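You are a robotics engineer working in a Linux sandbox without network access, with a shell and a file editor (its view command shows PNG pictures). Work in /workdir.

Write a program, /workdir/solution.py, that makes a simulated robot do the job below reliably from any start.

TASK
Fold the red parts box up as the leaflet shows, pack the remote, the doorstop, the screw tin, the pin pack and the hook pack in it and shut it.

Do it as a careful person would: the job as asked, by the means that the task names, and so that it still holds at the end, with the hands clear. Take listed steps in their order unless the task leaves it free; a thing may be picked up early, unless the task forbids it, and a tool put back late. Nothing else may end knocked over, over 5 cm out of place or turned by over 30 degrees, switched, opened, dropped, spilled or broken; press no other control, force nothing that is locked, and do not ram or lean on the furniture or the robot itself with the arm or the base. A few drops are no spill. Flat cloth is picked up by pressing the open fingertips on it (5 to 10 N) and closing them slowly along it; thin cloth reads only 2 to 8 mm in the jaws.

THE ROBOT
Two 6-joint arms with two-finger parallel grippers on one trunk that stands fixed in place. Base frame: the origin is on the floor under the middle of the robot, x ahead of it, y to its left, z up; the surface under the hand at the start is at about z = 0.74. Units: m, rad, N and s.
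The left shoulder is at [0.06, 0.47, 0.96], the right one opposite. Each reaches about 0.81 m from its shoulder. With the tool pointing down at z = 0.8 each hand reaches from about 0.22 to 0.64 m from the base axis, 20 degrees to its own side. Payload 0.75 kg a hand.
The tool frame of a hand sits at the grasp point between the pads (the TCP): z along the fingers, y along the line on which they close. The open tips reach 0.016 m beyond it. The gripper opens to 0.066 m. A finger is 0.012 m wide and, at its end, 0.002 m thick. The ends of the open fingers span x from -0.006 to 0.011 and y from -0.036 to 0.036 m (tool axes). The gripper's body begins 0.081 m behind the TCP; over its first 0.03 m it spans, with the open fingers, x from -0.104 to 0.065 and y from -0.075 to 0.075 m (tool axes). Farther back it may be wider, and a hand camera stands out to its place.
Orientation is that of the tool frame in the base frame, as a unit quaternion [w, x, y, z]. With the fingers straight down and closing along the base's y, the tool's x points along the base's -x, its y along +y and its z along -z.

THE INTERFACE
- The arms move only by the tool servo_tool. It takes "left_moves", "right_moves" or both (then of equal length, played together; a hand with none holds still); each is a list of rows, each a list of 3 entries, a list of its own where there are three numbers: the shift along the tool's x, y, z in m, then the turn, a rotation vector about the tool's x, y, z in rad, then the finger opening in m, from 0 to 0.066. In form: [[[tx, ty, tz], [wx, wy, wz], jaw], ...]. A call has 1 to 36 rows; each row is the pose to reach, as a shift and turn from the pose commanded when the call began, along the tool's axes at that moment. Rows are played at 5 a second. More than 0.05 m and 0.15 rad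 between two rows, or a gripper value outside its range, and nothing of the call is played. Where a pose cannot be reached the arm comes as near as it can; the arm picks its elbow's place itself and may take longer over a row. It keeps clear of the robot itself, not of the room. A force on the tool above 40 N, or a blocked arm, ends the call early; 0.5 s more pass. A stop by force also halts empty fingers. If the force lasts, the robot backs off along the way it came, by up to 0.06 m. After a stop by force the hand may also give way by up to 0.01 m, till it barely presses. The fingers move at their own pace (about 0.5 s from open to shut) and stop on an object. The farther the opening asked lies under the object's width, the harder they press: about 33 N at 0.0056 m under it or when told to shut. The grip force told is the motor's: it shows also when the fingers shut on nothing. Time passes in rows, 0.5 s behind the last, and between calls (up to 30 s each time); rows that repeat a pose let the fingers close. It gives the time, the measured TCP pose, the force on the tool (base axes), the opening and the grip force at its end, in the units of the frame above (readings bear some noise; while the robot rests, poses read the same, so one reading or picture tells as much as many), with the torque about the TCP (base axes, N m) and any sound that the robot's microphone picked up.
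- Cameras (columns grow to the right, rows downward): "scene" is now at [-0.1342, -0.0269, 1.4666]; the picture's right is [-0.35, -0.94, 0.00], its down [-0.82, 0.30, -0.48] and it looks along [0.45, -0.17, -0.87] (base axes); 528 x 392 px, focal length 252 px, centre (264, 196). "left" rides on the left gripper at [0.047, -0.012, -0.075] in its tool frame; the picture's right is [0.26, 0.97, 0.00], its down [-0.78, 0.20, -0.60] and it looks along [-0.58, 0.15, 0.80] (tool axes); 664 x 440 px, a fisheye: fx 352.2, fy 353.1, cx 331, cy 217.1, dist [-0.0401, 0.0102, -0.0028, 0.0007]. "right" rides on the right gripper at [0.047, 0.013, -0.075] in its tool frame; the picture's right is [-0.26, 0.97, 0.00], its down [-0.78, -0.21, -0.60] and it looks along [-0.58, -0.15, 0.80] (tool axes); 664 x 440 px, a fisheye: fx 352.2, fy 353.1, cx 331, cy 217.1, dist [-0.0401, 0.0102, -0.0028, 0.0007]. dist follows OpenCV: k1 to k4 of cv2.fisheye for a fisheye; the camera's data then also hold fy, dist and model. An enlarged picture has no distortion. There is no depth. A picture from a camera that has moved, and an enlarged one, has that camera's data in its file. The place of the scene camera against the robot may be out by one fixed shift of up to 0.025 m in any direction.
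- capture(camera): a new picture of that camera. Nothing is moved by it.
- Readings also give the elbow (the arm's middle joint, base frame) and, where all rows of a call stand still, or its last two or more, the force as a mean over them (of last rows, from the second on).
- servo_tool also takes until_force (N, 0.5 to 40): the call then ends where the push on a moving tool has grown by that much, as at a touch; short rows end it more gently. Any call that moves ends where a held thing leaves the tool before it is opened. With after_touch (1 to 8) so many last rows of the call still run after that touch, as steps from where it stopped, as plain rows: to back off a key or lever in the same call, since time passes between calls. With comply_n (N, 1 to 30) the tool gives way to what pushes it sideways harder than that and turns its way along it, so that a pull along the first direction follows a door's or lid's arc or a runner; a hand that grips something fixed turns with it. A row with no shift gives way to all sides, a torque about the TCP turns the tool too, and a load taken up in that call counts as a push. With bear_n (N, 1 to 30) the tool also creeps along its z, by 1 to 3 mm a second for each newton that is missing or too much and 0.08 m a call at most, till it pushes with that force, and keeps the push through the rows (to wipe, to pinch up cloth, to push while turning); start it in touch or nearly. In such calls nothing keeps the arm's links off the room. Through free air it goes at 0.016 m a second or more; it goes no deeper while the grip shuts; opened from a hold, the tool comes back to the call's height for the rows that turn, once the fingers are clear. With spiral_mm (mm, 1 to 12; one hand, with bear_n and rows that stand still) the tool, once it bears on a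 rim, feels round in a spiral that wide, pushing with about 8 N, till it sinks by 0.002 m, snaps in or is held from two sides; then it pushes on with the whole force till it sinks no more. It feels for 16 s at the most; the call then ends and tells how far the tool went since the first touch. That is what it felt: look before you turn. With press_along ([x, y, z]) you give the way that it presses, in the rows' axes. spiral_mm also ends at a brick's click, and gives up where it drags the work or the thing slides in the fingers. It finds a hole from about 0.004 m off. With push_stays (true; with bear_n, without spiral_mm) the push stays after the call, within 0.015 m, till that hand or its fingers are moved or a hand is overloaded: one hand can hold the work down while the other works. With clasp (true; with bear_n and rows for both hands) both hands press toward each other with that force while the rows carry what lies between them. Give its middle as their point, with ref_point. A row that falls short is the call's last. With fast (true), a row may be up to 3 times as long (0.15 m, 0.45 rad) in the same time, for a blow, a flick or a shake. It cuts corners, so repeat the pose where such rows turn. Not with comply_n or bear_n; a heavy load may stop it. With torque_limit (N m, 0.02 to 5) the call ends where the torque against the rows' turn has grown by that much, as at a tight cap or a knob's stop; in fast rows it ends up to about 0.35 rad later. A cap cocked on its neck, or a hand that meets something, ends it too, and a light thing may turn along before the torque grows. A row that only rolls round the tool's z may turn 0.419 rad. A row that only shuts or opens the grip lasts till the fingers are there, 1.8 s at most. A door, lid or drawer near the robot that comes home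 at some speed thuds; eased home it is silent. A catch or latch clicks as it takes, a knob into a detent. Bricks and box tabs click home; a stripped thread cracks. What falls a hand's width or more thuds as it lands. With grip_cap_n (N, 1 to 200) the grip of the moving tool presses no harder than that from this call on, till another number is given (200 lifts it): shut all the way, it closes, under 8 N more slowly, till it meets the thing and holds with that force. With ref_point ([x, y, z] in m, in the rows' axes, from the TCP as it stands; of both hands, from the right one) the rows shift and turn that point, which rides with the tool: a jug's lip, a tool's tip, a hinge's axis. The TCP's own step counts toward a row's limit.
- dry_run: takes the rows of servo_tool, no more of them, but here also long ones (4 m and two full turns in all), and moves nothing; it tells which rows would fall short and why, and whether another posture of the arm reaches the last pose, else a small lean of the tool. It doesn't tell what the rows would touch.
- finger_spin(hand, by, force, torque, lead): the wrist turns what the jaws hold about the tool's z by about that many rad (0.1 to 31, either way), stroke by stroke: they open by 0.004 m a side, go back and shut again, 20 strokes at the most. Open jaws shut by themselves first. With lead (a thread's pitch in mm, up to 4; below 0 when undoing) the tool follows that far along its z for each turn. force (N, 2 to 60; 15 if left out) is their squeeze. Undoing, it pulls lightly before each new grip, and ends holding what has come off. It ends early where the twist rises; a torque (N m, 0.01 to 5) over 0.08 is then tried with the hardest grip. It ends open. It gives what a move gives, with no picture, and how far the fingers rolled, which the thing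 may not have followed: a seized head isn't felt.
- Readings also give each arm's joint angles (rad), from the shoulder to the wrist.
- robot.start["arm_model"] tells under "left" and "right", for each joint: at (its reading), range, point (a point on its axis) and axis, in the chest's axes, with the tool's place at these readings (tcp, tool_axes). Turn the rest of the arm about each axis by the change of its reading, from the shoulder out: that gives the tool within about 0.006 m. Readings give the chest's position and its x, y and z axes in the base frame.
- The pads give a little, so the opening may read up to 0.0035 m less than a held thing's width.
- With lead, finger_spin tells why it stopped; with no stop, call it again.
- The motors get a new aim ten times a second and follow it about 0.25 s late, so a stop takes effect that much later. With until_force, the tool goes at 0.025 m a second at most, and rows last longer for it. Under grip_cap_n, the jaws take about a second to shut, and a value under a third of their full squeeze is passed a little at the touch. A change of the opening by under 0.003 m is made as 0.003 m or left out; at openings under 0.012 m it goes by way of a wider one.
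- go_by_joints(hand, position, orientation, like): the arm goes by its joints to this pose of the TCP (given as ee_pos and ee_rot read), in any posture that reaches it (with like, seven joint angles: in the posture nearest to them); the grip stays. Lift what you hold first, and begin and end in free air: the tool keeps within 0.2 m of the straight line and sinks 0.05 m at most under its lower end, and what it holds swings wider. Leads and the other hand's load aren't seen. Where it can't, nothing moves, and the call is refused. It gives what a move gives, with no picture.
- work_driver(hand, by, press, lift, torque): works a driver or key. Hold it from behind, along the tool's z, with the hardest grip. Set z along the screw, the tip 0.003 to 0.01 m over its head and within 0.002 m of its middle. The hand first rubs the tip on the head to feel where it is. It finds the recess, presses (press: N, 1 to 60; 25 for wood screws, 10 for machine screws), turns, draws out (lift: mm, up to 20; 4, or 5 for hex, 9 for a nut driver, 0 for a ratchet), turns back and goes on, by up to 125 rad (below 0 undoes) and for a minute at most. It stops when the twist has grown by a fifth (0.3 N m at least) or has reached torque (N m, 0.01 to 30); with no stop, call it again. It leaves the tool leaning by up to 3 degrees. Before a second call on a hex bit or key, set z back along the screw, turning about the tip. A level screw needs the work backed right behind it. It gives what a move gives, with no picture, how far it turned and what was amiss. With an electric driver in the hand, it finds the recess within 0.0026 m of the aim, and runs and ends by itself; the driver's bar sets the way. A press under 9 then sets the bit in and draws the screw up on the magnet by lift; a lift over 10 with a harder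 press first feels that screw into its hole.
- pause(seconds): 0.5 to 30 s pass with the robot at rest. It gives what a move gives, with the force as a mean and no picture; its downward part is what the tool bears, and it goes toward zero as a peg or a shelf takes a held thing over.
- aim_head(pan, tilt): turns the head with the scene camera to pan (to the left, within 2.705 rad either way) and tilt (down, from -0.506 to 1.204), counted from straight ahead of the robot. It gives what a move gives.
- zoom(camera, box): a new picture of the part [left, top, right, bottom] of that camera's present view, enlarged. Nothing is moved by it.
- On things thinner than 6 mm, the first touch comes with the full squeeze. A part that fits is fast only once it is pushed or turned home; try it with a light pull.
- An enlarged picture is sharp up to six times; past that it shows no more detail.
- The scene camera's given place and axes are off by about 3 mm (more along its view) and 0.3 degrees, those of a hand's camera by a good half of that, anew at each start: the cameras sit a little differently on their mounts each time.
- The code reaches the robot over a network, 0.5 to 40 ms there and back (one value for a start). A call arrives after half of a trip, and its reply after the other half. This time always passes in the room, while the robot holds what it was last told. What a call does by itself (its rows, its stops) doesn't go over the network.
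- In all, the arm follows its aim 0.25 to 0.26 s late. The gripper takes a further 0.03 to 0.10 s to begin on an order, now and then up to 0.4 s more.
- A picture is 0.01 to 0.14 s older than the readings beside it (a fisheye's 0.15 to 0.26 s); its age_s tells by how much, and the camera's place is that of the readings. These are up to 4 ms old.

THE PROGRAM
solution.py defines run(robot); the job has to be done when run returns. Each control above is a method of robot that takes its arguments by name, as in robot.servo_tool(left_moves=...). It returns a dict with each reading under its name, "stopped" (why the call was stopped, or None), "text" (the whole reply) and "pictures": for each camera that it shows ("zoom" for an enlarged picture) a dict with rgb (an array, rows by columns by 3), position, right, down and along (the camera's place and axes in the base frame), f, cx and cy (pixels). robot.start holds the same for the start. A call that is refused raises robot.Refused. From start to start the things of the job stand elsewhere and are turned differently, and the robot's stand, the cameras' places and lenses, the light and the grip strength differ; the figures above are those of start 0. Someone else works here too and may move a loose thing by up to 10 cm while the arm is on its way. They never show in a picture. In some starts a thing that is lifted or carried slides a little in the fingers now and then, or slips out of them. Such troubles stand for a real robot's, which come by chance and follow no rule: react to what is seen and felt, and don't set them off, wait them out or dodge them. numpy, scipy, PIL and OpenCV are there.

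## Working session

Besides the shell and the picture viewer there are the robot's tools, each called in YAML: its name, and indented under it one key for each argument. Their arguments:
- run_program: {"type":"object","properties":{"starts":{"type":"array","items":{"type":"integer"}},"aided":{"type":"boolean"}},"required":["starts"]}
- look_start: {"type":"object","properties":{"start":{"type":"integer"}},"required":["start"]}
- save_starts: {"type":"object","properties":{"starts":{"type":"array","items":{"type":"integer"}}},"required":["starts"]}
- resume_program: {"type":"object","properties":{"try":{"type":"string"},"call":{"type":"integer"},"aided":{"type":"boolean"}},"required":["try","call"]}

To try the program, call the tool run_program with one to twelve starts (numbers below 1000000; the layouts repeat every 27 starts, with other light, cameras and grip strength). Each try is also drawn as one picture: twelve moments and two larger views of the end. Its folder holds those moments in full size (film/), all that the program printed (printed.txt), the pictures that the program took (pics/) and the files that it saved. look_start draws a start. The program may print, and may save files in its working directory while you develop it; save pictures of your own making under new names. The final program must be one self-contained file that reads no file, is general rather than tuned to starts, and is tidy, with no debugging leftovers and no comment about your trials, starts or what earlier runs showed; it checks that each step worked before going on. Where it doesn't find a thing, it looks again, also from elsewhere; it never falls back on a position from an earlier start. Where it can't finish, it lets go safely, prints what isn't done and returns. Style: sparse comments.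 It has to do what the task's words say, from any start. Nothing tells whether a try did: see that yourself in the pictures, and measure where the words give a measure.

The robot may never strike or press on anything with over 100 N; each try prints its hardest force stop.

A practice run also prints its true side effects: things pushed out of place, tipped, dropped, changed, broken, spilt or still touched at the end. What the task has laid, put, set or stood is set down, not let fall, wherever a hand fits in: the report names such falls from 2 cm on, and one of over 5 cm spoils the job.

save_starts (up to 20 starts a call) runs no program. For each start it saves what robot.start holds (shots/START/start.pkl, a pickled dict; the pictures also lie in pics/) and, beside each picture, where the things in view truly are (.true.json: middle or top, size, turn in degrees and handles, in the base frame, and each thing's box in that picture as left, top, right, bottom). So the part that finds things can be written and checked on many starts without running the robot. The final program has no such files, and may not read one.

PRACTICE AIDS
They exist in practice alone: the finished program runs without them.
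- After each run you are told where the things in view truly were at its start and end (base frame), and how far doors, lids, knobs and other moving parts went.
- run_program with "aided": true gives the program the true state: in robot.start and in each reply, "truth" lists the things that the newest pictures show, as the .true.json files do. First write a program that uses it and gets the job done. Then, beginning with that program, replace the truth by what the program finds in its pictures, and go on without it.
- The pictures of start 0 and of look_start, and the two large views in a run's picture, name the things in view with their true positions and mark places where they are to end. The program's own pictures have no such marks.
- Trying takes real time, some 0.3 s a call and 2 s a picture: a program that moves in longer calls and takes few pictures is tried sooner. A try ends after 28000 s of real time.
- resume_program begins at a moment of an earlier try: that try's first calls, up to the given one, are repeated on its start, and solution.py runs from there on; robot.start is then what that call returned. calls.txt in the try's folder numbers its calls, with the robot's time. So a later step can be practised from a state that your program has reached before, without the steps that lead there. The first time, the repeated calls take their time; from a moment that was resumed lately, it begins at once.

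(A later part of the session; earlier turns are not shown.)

```bash
cd /workdir && grep -h -B10 -A1 "edge sticks" runs/077_start37/printed.txt runs/077_start45/printed.txt | sed -E 's/\| \[[^]]*\]//; s/rot \[[^]]*\]//; s/(far|near|fbe|ffe|nbe|nfe)=(7[7-9]|[89][0-9]) ?//g' | cut -c1-140 | head -75
```

```text
flip -1 0
   locate 0.99 [ 0.353 -0.216] -13.6  | T [0.356, -0.214, 0.742] -13/0 far=7
touch                  anchor [ 0.2 -8.4  1.7]  Fz 24.1 w 0.0639 0.1  -13/0 far=7
pinch -1.0 7 0.0600    anchor [ 0.2 -8.3  2. ]  Fz 15.8 w 0.0593 10.7  -13/0 far=8
want 51/36/0.0555      anchor [ 2.3 -6.5  1.8]  Fz 22.2 w 0.0503 8.8  -14/0 far=45
pinch -1.0 19 0.0566   anchor [ 1.8 -9.4  1.7]  Fz 22.7 w 0.0479 8.0  -14/0 far=20
want 63/36/0.0505      anchor [ 1.6 -9.4  1.9]  Fz 21.8 w 0.0457 10.2  -14/0 far=58
pinch -1.0 25 0.0539   anchor [ -0.2 -10.3   1.8]  Fz 19.2 w 0.0462 5.7  -14/0 far=25
want 70/36/0.0469      anchor [ -0.  -10.5   1.6]  Fz 28.7 w 0.044 8.1  -14/0 far=63
pinch -1.0 30 0.0516   anchor [ -0.9 -11.1   1.7]  Fz 18.6 w 0.0449 1.5  -14/0 far=30
   pry stopped: the edge sticks
   locate 0.99 [ 0.339 -0.215] -13.6 far=29 | T [0.342, -0.213, 0.742] -13/0 
--
flip 1 0
   locate 0.95 [ 0.38  -0.238] 2.0  | T [0.383, -0.237, 0.742] 2/0 
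touch                  anchor [ 1.5 -9.4  1.8]  Fz 25.0 w 0.066 0.1  2/0 
pinch -2.0 0 0.0603    anchor [ 1.6 -9.6  1.9]  Fz 16.1 w 0.0592 10.2  2/0 top=1
want 46/36/0.0547      anchor [-1.  -9.1  2.2]  Fz 21.8 w 0.0532 7.4  3/0 inner=28 top=12
pinch -1.0 16 0.0563   anchor [ -1.2 -10.7   1.7]  Fz 18.4 w 0.0542 8.1  3/0 inner=8 
want 62/36/0.0502      anchor [  0.5 -11.9   2. ]  Fz 23.3 w 0.0525 7.3  3/0 inner=38 top=9
pinch -1.0 24 0.0533   anchor [  2.7 -12.7   1.7]  Fz 16.9 w 0.0536 8.8  3/0 inner=14 
want 70/36/0.0459      anchor [  2.9 -13.5   1.7]  Fz 17.3 w 0.0513 7.5  3/0 inner=45 top=10
pinch -1.0 30 0.0506   anchor [  2.  -14.5   1.4]  Fz 17.4 w 0.052 7.8  3/0 inner=19 
   pry stopped: the edge sticks
   locate 0.96 [ 0.379 -0.249] 3.0 inner=19 | T [0.382, -0.248, 0.742] 3/0 
--
flip 1 0
   locate 0.97 [ 0.382 -0.259] 2.8  | T [0.384, -0.257, 0.742] 3/0 inner=92 top=2
touch                  anchor [-1.  -5.6  1.6]  Fz 26.1 w 0.0641 0.6  3/0 inner=92 top=1
pinch -2.5 0 0.0649    anchor [-0.9 -5.7  1.6]  Fz 26.4 w 0.0636 9.6  3/0 inner=92 top=1
want 42/36/0.0609      anchor [-1.6 -2.9  2.7]  Fz 23.7 w 0.0573 10.0  3/0 front=36 inner=102 top=4
pinch -1.0 14 0.0602   anchor [-1.3 -3.4  1.6]  Fz 18.7 w 0.0568 7.3  3/0 front=12 inner=92 top=1
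want 54/36/0.0568      anchor [-1.  -4.8  1.8]  Fz 33.9 w 0.0563 7.7  3/0 front=48 inner=92 top=2
pinch -1.0 21 0.0574   anchor [-0.6 -4.1  1.7]  Fz 15.9 w 0.0541 8.1  3/0 front=20 inner=92 top=1
want 61/36/0.0534      anchor [-0.2 -5.   1.8]  Fz 35.6 w 0.0529 8.0  3/0 front=56 inner=92 top=1
pinch -1.0 24 0.0556   anchor [ 0.9 -5.   1.8]  Fz 17.3 w 0.0508 8.0  3/0 front=27 inner=92 top=1
   pry stopped: the edge sticks
   locate 0.95 [ 0.381 -0.267] 3.3 front=26 inner=92 | T [0.384, -0.266, 0.742] 4/0 
--
flip -1 0
   locate 0.95 [ 0.395 -0.253] 0.6  | T [0.386, -0.255, 0.742] 0/0 
touch                  anchor [-0.5 -7.4  2.2]  Fz 28.0 w 0.0649 0.0  0/0 
pinch -2.5 0 0.0602    anchor [-0.7 -6.6  2.3]  Fz 12.3 w 0.0591 12.6  0/0 far=1 
want 45/36/0.0551      anchor [ 1.1 -5.6  2.2]  Fz 20.1 w 0.0524 8.7  -1/0 far=40 
pinch -1.0 16 0.0563   anchor [-0.  -7.5  2.3]  Fz 16.1 w 0.0513 8.6  0/0 far=16 
want 60/36/0.0512      anchor [-0.4 -6.3  2.4]  Fz 17.5 w 0.0483 7.8  0/0 far=55 
pinch -1.0 23 0.0535   anchor [-1.6 -7.6  2.2]  Fz 16.3 w 0.0474 7.8  0/0 far=24 
want 67/36/0.0475      anchor [-1.4 -7.2  2.5]  Fz 16.0 w 0.0446 8.3  0/0 far=62 
pinch -1.0 28 0.0514   anchor [-3.4 -9.2  2.3]  Fz 17.8 w 0.0444 8.6  0/0 far=28 
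   pry stopped: the edge sticks
   locate 0.95 [ 0.382 -0.254] 0.3 far=27 | T [0.373, -0.257, 0.742] 0/0 nbe=-6
--
flip 1 0
   locate 0.95 [ 0.381 -0.24 ] 1.8  | T [0.372, -0.243, 0.742] 2/0 
touch                  anchor [  1.4 -10.8   1.9]  Fz 24.8 w 0.066 0.8  2/0 
pinch -2.0 0 0.0603    anchor [  1.4 -10.5   2.1]  Fz 14.7 w 0.0607 10.1  2/0 top=1
want 47/36/0.0557      anchor [ -2.  -11.1   3.1]  Fz 21.4 w 0.0527 9.6  2/0 inner=29 top=11
pinch -1.0 17 0.0577   anchor [  3.1 -14.    1.9]  Fz 15.4 w 0.055 8.3  2/0 inner=9 
want 64/36/0.0508      anchor [  3.2 -14.7   2.9]  Fz 21.9 w 0.0531 7.4  2/0 inner=36 top=12
pinch -1.0 25 0.0544   anchor [  2.6 -16.2   1.5]  Fz 15.1 w 0.0541 7.9  3/0 inner=14 
want 73/36/0.0458      anchor [  2.8 -16.8   2.8]  Fz 25.2 w 0.0515 7.8  3/0 inner=45 top=10
pinch -1.0 32 0.0513   anchor [  6.6 -17.6   1.8]  Fz 16.2 w 0.0515 8.3  3/0 inner=18 
   pry stopped: the edge sticks
   locate 0.96 [ 0.378 -0.258] 3.1 inner=17 | T [0.369, -0.261, 0.742] 3/0 
--
flip 1 0
   locate 0.97 [ 0.378 -0.259] 3.1  | T [0.369, -0.261, 0.742] 3/0 inner=18 
touch                  anchor [  1.  -16.7   2.1]  Fz 33.5 w 0.066 0.4  3/0 inner=18 
pinch -1.0 17 0.0590   anchor [  0.4 -16.5   2. ]  Fz 9.3 w 0.0623 8.0  3/0 inner=19 
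want 65/36/0.0514      anchor [  1.  -15.4   3.3]  Fz 18.9 w 0.0529 6.3  3/0 inner=57 top=10
pinch -1.0 26 0.0554   anchor [  1.6 -16.9   1.9]  Fz 10.3 w 0.0596 7.8  3/0 inner=19 
want 75/36/0.0460      anchor [  2.4 -15.1   3.4]  Fz 20.1 w 0.0504 7.0  4/0 inner=58 top=6
pinch -1.0 33 0.0521   anchor [  1.7 -17.7   1.8]  Fz 9.3 w 0.0529 7.9  4/0 inner=21 
want 83/36/0.0407      anchor [  1.9 -17.7   2.9]  Fz 22.7 w 0.0467 8.0  4/0 inner=57 top=5
pinch -1.0 38 0.0489   anchor [  3.6 -20.1   2. ]  Fz 10.9 w 0.0495 7.6  4/0 inner=22 
```

```bash
cd /workdir; ls; wc -l src/* dev/dbg.py; cat go.sh; cat build.py
```

```text
__pycache__
build.py
dev
go.sh
last.sh
mont.py
pics
rect.py
rep.py
runs
shots
solution.py
src
src_v1
start0
sumry.py
   164 src/10_geom.py
   308 src/20_arm.py
   116 src/30_blank.py
    83 src/35_survey.py
    55 src/40_box.py
   174 src/42_track.py
   155 src/44_items.py
   282 src/50_fold.py
    92 src/60_front.py
   283 src/65_pack.py
   130 src/70_lid.py
   148 src/80_job.py
   105 dev/dbg.py
  2095 total
#!/bin/bash
cd /workdir; cat src/*.py dev/dbg.py dev/$1.py > solution.py; python3 -m py_compile solution.py
import glob,re,sys
src=''.join(open(f).read() for f in sorted(glob.glob('/workdir/src/*.py')))
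out=[l for l in src.split('\n') if not l.rstrip().endswith('# dbg')]
s='\n'.join(out)
s=re.sub(r'except (\w+) as why:\n(?=(\s+)(?!.*why)(?:.*\n)(?:\2(?!.*why).*\n)*(?!\2))',r'except \1:\n',s)
open(sys.argv[1] if sys.argv[1:] else '/workdir/solution.py','w').write(s)
```

```bash
cd /workdir; cat src/65_pack*.py src/80_job*.py
```

```text
SLOTS = {'remote': (0.056, -0.004), 'doorstop': (0, 0.022), 'screw tin': (0, -0.053), 'pin pack': (-0.055, 0.034),
         'hook pack': (-0.055, -0.04)}
CELL, MAP_CORNER = 0.004, np.array([0.1, -0.7])
MAP = table_grid(CELL, x=(MAP_CORNER[0], 0.9), y=(MAP_CORNER[1], 0.6))
EASY, HARD = 5, 12
PINCH = np.array([0.004, 0, TIP - 0.004])


def cells(X):
    i = np.clip(np.round((X[..., :2] - MAP_CORNER) / CELL).astype(int), 0, np.array(MAP.shape[:2]) - 1)
    return i[..., 0], i[..., 1]


def disc(radius):
    n = int(round(radius / CELL))
    return (np.hypot(*np.mgrid[-n:n + 1, -n:n + 1]) < n + 0.3).astype(np.uint8)


def solid(name, z=1):
    """Points that fill a thing's footprint, at its top or bottom."""
    length, width, height = SIZES[name]
    X = np.mgrid[-length / 2:length / 2:36j, -width / 2:width / 2:16j, :1].reshape(3, -1).T + EZ * height * z
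    return X[norm(X[:, :2], axis=1) < width / 2 + 0.001] if name == 'screw tin' else X


def heights_of(X):
    heights = np.zeros(MAP.shape[:2], np.float32)
    np.maximum.at(heights, cells(X), X[:, 2] - TABLE)
    return heights


def strangers(view, box, things):
    """How high everything else on the table may stand, from what hides the table in the picture."""
    rgb, _, saturation = balanced(view)
    light, frames = rgb.max(2), box.frames()
    other = ((saturation > 0.13) | (light < 0.55) | (abs(light / cv2.GaussianBlur(light, (0, 0), 2.5) - 1) > 0.05)).astype(np.uint8)
    ours = [apply(M, np.r_[solid(name), solid(name, 0)]) for name, M in things.items()]
    ours += [apply(frames[name], np.insert(PANELS[name][3], 2, 0, axis=1)) for name in NAMES]
    for X in ours:
        uv = view.project(np.concatenate([X + step for step in ring(0.012, 0, 8)]))
        cv2.fillConvexPoly(other, cv2.convexHull(uv.astype(np.int32)), 0)
    other = cv2.morphologyEx(other, cv2.MORPH_CLOSE, cv2.getStructuringElement(cv2.MORPH_ELLIPSE, (17, 17)))
    levels = []
    for z in np.arange(0, 0.2, 0.01):
        uv = (view.project(MAP + EZ * z) - 0.5).astype(np.float32)
        levels.append(cv2.remap(other, uv[..., 0], uv[..., 1], cv2.INTER_NEAREST))
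    tall = 0.01 * np.cumprod([cv2.erode(level, disc(0.016)) for level in levels], axis=0).sum(0).astype(np.float32)
    low = cv2.morphologyEx(levels[0] & levels[1], cv2.MORPH_OPEN, disc(0.008))
    return np.maximum(cv2.dilate(tall, disc(0.02)), 0.03 * low)


def hand_points(jaw):
    fingers = [[0.004 + x * (0.005 + 0.33 * min(back, 0.05)), side * (jaw / 2 + 0.001 + y * (0.002 + 0.3 * back)), TIP - back]
               for back in np.arange(0, 0.1, 0.006) for x in (-1, 0, 1) for y in (0, 1) for side in (-1, 1)]
    parts = [np.mgrid[-0.04:0.04:7j, -0.08:0.08:13j, -0.11:-0.08:2j], np.mgrid[-0.11:0.07:15j, -0.03:0.03:5j, -0.12:-0.075:3j],
             np.mgrid[-0.05:0.05:5j, -0.05:0.05:5j, -0.24:-0.12:5j]]
    return np.concatenate([fingers] + [part.reshape(3, -1).T for part in parts])


class Clutter:
    """Heights on the table of what must not be touched, and of the things that may be nudged."""

    def __init__(self, others, box, things, but):
        frames = box.frames()
        card = np.concatenate([apply(frames[name], RIM_AT[RIM_PANEL == k]) for k, name in enumerate(NAMES)])
        self.firm = np.maximum(others, cv2.morphologyEx(heights_of(card[card[:, 2] > TABLE + 0.01]), cv2.MORPH_CLOSE, disc(CELL)))
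        rest = [apply(M, solid(name)) for name, M in things.items() if name != but]
        self.loose = heights_of(np.concatenate(rest + [np.zeros((0, 3))]))

    def hits(self, X):
        i, z = cells(X), X[..., 2] - TABLE
        return 4 * (self.firm[i] > np.maximum(z, 0)).sum() + (self.loose[i] > np.maximum(z, 0)).sum() + 4 * (z < -0.002).sum()


def within_reach(arm, M):
    """A quick test by the wrist's distance from the shoulder."""
    upper, fore, hand = (norm(b - a) for a, b in zip(arm.points[[1, 2, 4]], [*arm.points[[2, 4]], arm.home[:3, 3]]))
    return norm(M[:3, 3] - hand * M[:3, 2] - arm.points[1]) < upper + fore


def grasps(arm, name, T, clutter, tilts, slopes=(0,), skews=(0,)):
    """(cost, pose, opening) of the ways to take the thing at T, cheapest first."""
    width, found = SIZES[name][1], []
    middle = apply(T, [0.012 * (name == 'doorstop'), 0, 0])
    spins, skews = (range(0, 360, 15), (0,)) if name == 'screw tin' else ((0, 180), skews)
    for spin, tilt, slope, twist in itertools.product(spins, tilts, slopes, skews):
        R = T[:3, :3] @ turn(EZ, spin + twist) @ turn(EX, slope) @ turn(EY, -tilt) @ DOWN
        height = 0.008 + 0.002 * abs(sind(tilt)) + width / 2 * abs(sind(slope)) - 0.002 * (slope != 0)
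        M = pose(middle + EZ * height - R @ PINCH, R)
        if within_reach(arm, M):
            least = width / cosd(twist) + 0.01 * abs(sind(twist)) + SIZES[name][2] * abs(sind(slope))
            cost, jaw = min((0.3 * clutter.hits(apply(M, hand_points(jaw))) + 0.01 / max(jaw - least, 0.001), jaw)
                            for jaw in np.minimum(least + np.array([0.024, 0.016, 0.01]), OPEN))
            found.append((cost + (tilt / 30) ** 2 + (slope / 9) ** 2 + (twist / 15) ** 2, M, jaw))
    return sorted(found, key=lambda grasp: grasp[0])


def hover_over(M):
    return lifted(M @ pose([0, 0, -0.03]), 0.025)


def carry_way(name, T, G, goal, clutter):
    """The hand's lowest clear way from the grasp G on the thing at T to where the thing lies at goal."""
    end = goal @ inv(T) @ G
    X = np.r_[hand_points(SIZES[name][1]), apply(inv(G) @ T, solid(name, 0)[::7] * 1.2)]
    X = apply(G, X)
    for height in np.arange(0.015, 0.16, 0.01):
        line = between(lifted(G, height), lifted(end, height), 0.015, 0.15)
        if not any(clutter.hits(apply(M @ inv(G), X) - EZ * 0.012) for M in line):
            break
    return [G, lifted(G, height), lifted(end, height), end]


def feasible(arm, way):
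    q, ease = arm.posture([lifted(hover_over(way[0]), 0.09), hover_over(way[0])] + way + [lifted(way[-1], 0.09)])
    return q if ease > 0.03 else None


def into_box(arm, box, name, T, clutter):
    """A plan for one hand to carry the thing to its place in the box."""
    slot, width = box.B @ pose([*SLOTS[name], CARD]), SIZES[name][1]
    if clutter.loose[cells(apply(slot @ pose(R=turn(EZ, 90)), 0.7 * solid(name)))].any():
        return None
    for cost, G, jaw in grasps(arm, name, T, clutter, (0, 10, 18, -10))[:16]:
        for spin in sorted((90, -90), key=lambda spin: -G[:3, 1] @ slot[:3, :3] @ turn(EZ, spin) @ EY):
            twist = yaw_of(G @ pose(R=DOWN)) - yaw_of(T) if name == 'screw tin' else 0
            goal = slot @ pose(R=turn(EZ, spin - np.degrees(twist)))
            end = apply(goal @ inv(T) @ G, hand_points(width))
            if cost < 4 and not (clutter.firm[cells(end)] > np.maximum(end[:, 2] - TABLE, 0.01) + 0.006).any():
                way = carry_way(name, T, G, goal, clutter)
                q = feasible(arm, way)
                if q is not None:
                    return arm, q, jaw, way, goal


def to_relay(arm, other, name, T, clutter, limit):
    """A plan for one hand to set the thing down where the other one reaches it."""
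    options = [g for g in grasps(arm, name, T, clutter, (0, 10, 18, 26, 32, 38, -10), (0, 8, 15, -8, -15), (0, 12, 24, -12, -24))
               if g[0] < limit]
    spots = sorted(square(np.array([0.35, 0.01, TABLE]), 0.1, 0.02), key=lambda p: norm(p[:2] - [0.33, 0]))
    room = np.r_[solid(name, 0)[::5] * [1, 1.9, 1], solid(name, 0)[::5] * [1 + 0.03 / SIZES[name][0], 1, 1]]
    for cost, G, jaw in [g for g in options if feasible(arm, [g[1]]) is not None][:4]:
        swing = np.arctan2(*(spots[0] - arm.points[0])[1::-1]) - np.arctan2(*(T[:3, 3] - arm.points[0])[1::-1])
        for p, more in itertools.product(spots, (0, 25, -25, 50, -50, 90, -90)):
            goal = pose(p, turn(EZ, np.degrees(swing) + more) @ T[:3, :3])
            end = goal @ inv(T) @ G
            if (p[0] > 0.29 and norm((p - other.points[0])[:2]) < 0.575 and within_reach(arm, end)
                    and not clutter.hits(np.r_[apply(goal, room), apply(end, hand_points(jaw))])):
                way = carry_way(name, T, G, goal, clutter)
                q = feasible(arm, way)
                if q is not None:
                    print('   relay cost', round(cost, 1), 'jaw', jaw)  # dbg
                    return arm, q, jaw, way, goal


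def to_drag(arm, name, T, clutter):
    """A way for the fingertips to press on a thing's top and draw it nearer."""
    p = apply(T, [0.036 * (name == 'doorstop'), 0, SIZES[name][2]])
    for swerve, tilt, spin in itertools.product((0, 25, -25, 50, -50), (15, 25, 35, 42), (0, 180)):
        G = tips_at(p, leaning(arm, p, tilt, spin))
        pull = 0.07 * turn(EZ, swerve) @ unit((arm.points[0] - p) * [1, 1, 0])
        X = np.r_[apply(G, hand_points(0.016)), apply(T, 1.1 * solid(name, 0)[::5])]
        if within_reach(arm, G) and not any(clutter.hits(X + t * pull) for t in np.linspace(0.2, 1, 5)):
            q = feasible(arm, [G, pose(pull) @ G])
            if q is not None:
                return arm, q, G, pull


def drag(rig, arm, q, G, pull):
    rig.travel(arm, lifted(hover_over(G), 0.09), q)
    rig.move(arm, [(hover_over(G), 0.016), lifted(G, 0.008)], grip_cap_n=200)
    rig.settle(arm, 0.002, 2)
    way = [G, G, pose(pull) @ G]
    rig.move(arm, [(M, 0.016, pushing(M, M[:3, 3], 2 * unit(pull) * (k > 1) - 6 * EZ)) for k, M in enumerate(way)], step=0.007)
    show(rig, arm, 'dragged')  # dbg
    lift_off(rig, arm)


def fetch(rig, name, T, plan, trust):
    """Take the thing at T and set it down as planned. Tells whether it is set down, missed or lost."""
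    arm, q, jaw, (G, up, over, end), _ = plan
    hover, outcome = hover_over(G), 'missed'
    rig.travel(arm, lifted(hover, 0.09), q)
    rig.move(arm, [(hover, OPEN), hover, hover], grip_cap_n=200)
    seen, score = fit_thing(rig.hand_view(arm), name, T, 0.015, yaw_of(T) + np.radians([-6, -3, 0, 3, 6]))
    print('   hand sees', name, round(score, 2), np.round((seen - T)[:3, 3] * 1000, 1), np.degrees(wrap(yaw_of(seen) - yaw_of(T))).round(1), 'z', np.round(G[:3, 2], 2))  # dbg
    if score < 0.55 and not trust:
        rig.move(arm, [lifted(hover, 0.09)], step=0.025)
        return outcome
    if score > 0.55:
        G, up = (pose(seen[:3, 3] - T[:3, 3]) @ M for M in (G, up))
    try:
        rig.move(arm, [(lifted(G, 0.025), jaw)] * 2)
        rig.settle(arm, 0.0015, 2)
        rig.move(arm, [G, G], step=0.008)
        rig.settle(arm, 0.002, 1)
        show(rig, arm, 'down')  # dbg
        if (arm.where() - G)[2, 3] > 0.009:
            raise Stopped('a finger stands on something')
        rig.move(arm, [(G, 0)] * 8, grip_cap_n=9)
        show(rig, arm, 'grip')  # dbg
        if not 0.012 < arm.width < jaw - 0.003:
            raise Stopped('nothing is held')
        outcome = 'lost'
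        rig.move(arm, [up], step=0.008, carrying=True)
        rig.move(arm, [over, lifted(end, 0.028)], carrying=True)
        rig.settle(arm, 0.0015, 2)
        rig.move(arm, [lifted(end, -0.001)] * 3, step=0.007, carrying=True)
        show(rig, arm, 'set');truth_of(rig, name)  # dbg
        if arm.width < 0.012 or (arm.where() - end)[2, 3] > 0.012:
            raise Stopped('the thing is not down')
        outcome = 'set down'
    except Stopped as why:
        print('   stopped:', why)  # dbg
        if outcome == 'lost' and arm.width > 0.012 and arm.squeeze > 2:
            with contextlib.suppress(Stopped):
                rig.move(arm, [lifted(arm.goal, (up - arm.goal)[2, 3]), up, G, G], step=0.01, carrying=True)
    rig.move(arm, [(arm.goal, min(max(arm.width, SIZES[name][1]) + 0.009, OPEN))] * 6)
    rig.move(arm, [lifted(arm.goal, 0.03)], step=0.01)
    rig.move(arm, [lifted(arm.goal, 0.06)], step=0.025)
    return outcome


def covers(box, name, M, other):
    """Whether the thing at M lies on the other one's place in the box."""
    X = apply(inv(box.B @ pose([*SLOTS[other], 0], turn(EZ, 90))) @ M, solid(name))
    return (abs(X[:, :2]) < np.array(SIZES[other][:2]) / 2 - 0.002).all(1).any()


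def look_at_things(rig, box, known):
    """The poses of the things that are to be seen, and the heights of everything else."""
    clear_hands(rig)
    locate(rig, box)
    shelf, inside = rig.zoom(SHELF), apply(box.B, [[x, y, CARD] for x in (-0.16, 0.16) for y in (-0.3, 0.12)])
    views = [(rig.zoom(inside), inside), (shelf, SHELF)]
    things = {name: find_thing(rig, box, name, views, known.get(name)) for name in SIZES}
    things = {name: M for name, M in things.items() if M is not None}
    if all(is_packed(box, name, M) for name, M in things.items()):
        things |= find_by_hand(rig, box, [name for name in SIZES if name not in things])
    return things, strangers(shelf, box, things)


def pack_things(rig, box):
    things, missed, lost, drags = {}, {}, set(), []

    def work_on(name, limit, others):
        T, clutter = things[name], Clutter(others, box, things, name)
        if limit > EASY and name != 'remote' and drags.count(name) < 2 and not on_card(box, T[:3, 3]):
            way = to_drag(rig.right, name, T, clutter) or to_drag(rig.left, name, T, clutter)
            if way:
                print('PLAN drag', name, way[0].name)  # dbg
                drags.append(name)
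                drag(rig, *way)
                return True
        plan = (into_box(rig.right, box, name, T, clutter) or to_relay(rig.left, rig.right, name, T, clutter, limit)
                or to_relay(rig.right, rig.right, name, T, clutter, limit))
        if plan:
            print('PLAN', name, plan[0].name)  # dbg
            outcome = fetch(rig, name, T, plan, name in missed and norm(missed[name] - T[:3, 3]) < 0.004)
            lost.discard(name)
            if outcome == 'set down':
                things[name] = plan[-1]
            elif outcome == 'lost':
                lost.add(name)
            else:
                missed[name] = T[:3, 3]
        return bool(plan)

    for _ in range(30):
        with contextlib.suppress(Stopped):
            keep_at(rig, box, HOME, 0.03 if things else 0.015)
            things, others = look_at_things(rig, box, things)
            outside = [name for name, M in things.items() if not is_packed(box, name, M)]
            blocks = {other: name for name, M in things.items() for other in outside if other != name and covers(box, name, M, other)}
            due = [*blocks.values(), *(name for name in outside if name not in blocks)]
            queue = [(name, EASY) for name in [*lost & set(things), *due]] + [(name, HARD) for name in due]
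            if not any(work_on(name, limit, others) for name, limit in queue):
                break
    left_out = [name for name in SIZES if name not in things or not is_packed(box, name, things[name])]
    if left_out:
        raise Failed('not packed: ' + ', '.join(left_out))


# Where the box is kept: while it lies flat, while its front is pressed home, and after that.
FLAT_HOME, PRESS_HOME, HOME = flat_pose(0.385, -0.255, 0), flat_pose(0.39, -0.16, 0), flat_pose(0.39, -0.18, 0)
NEAR_WING_HOME = flat_pose(0.412, -0.18, 0.1)
SIDE_HOMES = {'near': flat_pose(0.42, -0.255, 0), 'far': flat_pose(0.395, -0.255, 0)}


def clear_hands(rig):
    """Let go of everything and put both hands out of the way."""
    for step in (lambda arm: arm.where()[2, 3] < TABLE + 0.11 and withdraw(rig, arm),
                 lambda arm: park(rig, arm), lambda arm: park(rig, arm)):
        for arm in rig.arms:
            with contextlib.suppress(Stopped):
                step(arm)


def repeat(rig, box, what, done, action, unknown={}, tries=8):
    """Try an action till a look at the box shows that it has worked."""
    for attempt in range(tries):
        if done():
            return
        print('STEP', what, attempt, 't=%.0f' % rig.clock)  # dbg
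        try:
            action(attempt)
            park(rig, rig.right)
            locate(rig, box, unknown)
        except Stopped as why:
            print('   stopped:', why)  # dbg
            clear_hands(rig)
            locate(rig, box, unknown)
    if not done():
        raise Failed(what)


def keep_at(rig, box, B, within=0.02):
    def there():
        turned = abs(wrap(yaw_of(box.B) - yaw_of(B))) if max(box.angle['near'], box.angle['far']) > 48 else 0
        return norm(box.B[:3, 3] - B[:3, 3]) < within and turned < 4 * within
    repeat(rig, box, 'the box is not in place', there, lambda _: shift_box(rig, box, B), tries=4)


def raise_panel(rig, box, name, B, enough, first, final, within=0.02):
    targets = [first]

    def action(attempt):
        if max(box.angle['near'], box.angle['far']) > 48 or not can_pry(rig, box, name):
            keep_at(rig, box, B, within)
        half_way = box.angle[name] > 52 and first != final
        target = max(targets[-1] + 5, final) if half_way else first
        if pry(rig, box, name, target, 4 * (target >= final), (-2.5, -2, -3)[attempt % 3]):
            targets.append(target)
    repeat(rig, box, f'the {name} is not up', lambda: box.angle[name] >= enough and max(targets) >= final, action, {name: (0, 112)}, 20)


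def can_pry(rig, box, name):
    C = box.crease(name)
    return any(rig.right.posture([stand(C, 0.009, lean, gap, 0, flip) for lean, gap in ((-5, WIDE), (20, 0.05), (40, 0.05))])[1] > 0.05
               for flip in (1, -1))


def raise_sides(rig, box):
    for name in ('near', 'far') if can_pry(rig, box, 'near') or not can_pry(rig, box, 'far') else ('far', 'near'):
        raise_panel(rig, box, name, SIDE_HOMES[name], 77, 115, 138)


def fold_ears(rig, box):
    keep_at(rig, box, FLAT_HOME, 0.015)
    held = None
    for name, target, x in (('near back ear', 160, -0.07), ('far back ear', 160, -0.07), ('far front ear', 150, -0.07),
                            ('near front ear', 150, 0.07)):
        def action(attempt):
            nonlocal held
            if held != x or rig.left.goal[2, 3] > TABLE + 0.05:
                clear_hands(rig)
                keep_at(rig, box, FLAT_HOME)
                hold_down(rig, box, x)
                held = x
            fold_ear(rig, box, name, min(target + 6 * attempt, 168))
        repeat(rig, box, f'the {name} is not in', lambda: box.angle[name] > 78, action, {name: (-6, 116)}, 5)
    clear_hands(rig)


def lock_front(rig, box):
    raise_panel(rig, box, 'inner', FLAT_HOME, 84, 125, 170)
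    raise_panel(rig, box, 'front', FLAT_HOME, 33, 80, 80)
    save(rig, 'front', box=box.__dict__)  # dbg
    for attempt in range(4):
        try:
            if attempt:
                keep_at(rig, box, FLAT_HOME)
            roll_front(rig, box)
            clicks = press_home(rig, box, PRESS_HOME)
        except Stopped as why:
            print('   stopped:', why)  # dbg
            clear_hands(rig)
            clicks = 0
        locate(rig, box, {'front': (20, 94)})
        if clicks >= 2 and box.angle['front'] > 80:
            box.angle.update(ROLLED)
            box.fixed |= set(ROLLED)
            return
        if box.angle['top'] > 20:
            box.angle.update(SPRUNG)
            locate(rig, box, {'front': (20, 94)})
    raise Failed('the front wall is not locked')


def fold_lid_edges(rig, box):
    raise_panel(rig, box, 'flap', HOME, 52, 118, 118)
    raise_panel(rig, box, 'far wing', HOME, 83, 115, 150)
    raise_panel(rig, box, 'near wing', NEAR_WING_HOME, 83, 115, 150, 0.012)
    box.fixed |= {'flap', 'far wing', 'near wing'}


def shut_box(rig, box):
    keep_at(rig, box, HOME, 0.015)
    repeat(rig, box, 'the back wall is not up', lambda: box.angle['back'] > 20, lambda _: raise_lid(rig, box), {'back': (0, 70)}, 4)
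    save(rig, 'raised', box=box.__dict__)  # dbg

    def down():
        return box.angle['back'] + box.angle['lid']

    def action(attempt):
        if down() < 160:
            keep_at(rig, box, HOME, 0.015)
            tuck_flap(rig, box, 110 + 3 * attempt)
        press_lid(rig, box)
    repeat(rig, box, 'the lid is not shut', lambda: down() > 176, action, {'back': (24, 90), 'lid': (0, 94)}, 6)


STEPS = {'fold the sides up': raise_sides, 'fold the ears in': fold_ears, 'lock the front wall': lock_front,
         'fold the wings and the flap': fold_lid_edges, 'pack the things': pack_things, 'shut the lid': shut_box}


def run(robot):
    robot = Counting(robot)  # dbg
    rig, to_do = Rig(robot), list(STEPS)
    try:
        box = survey(rig)
        save(rig, 'survey', box=box.__dict__)  # dbg
        for what, step in STEPS.items():
            step(rig, box)
            to_do.remove(what)
            save(rig, step.__name__, box=box.__dict__)  # dbg
    except Failed as why:
        print(f'Given up: {why}. Not done: {", ".join(to_do)}.')
    clear_hands(rig)
```

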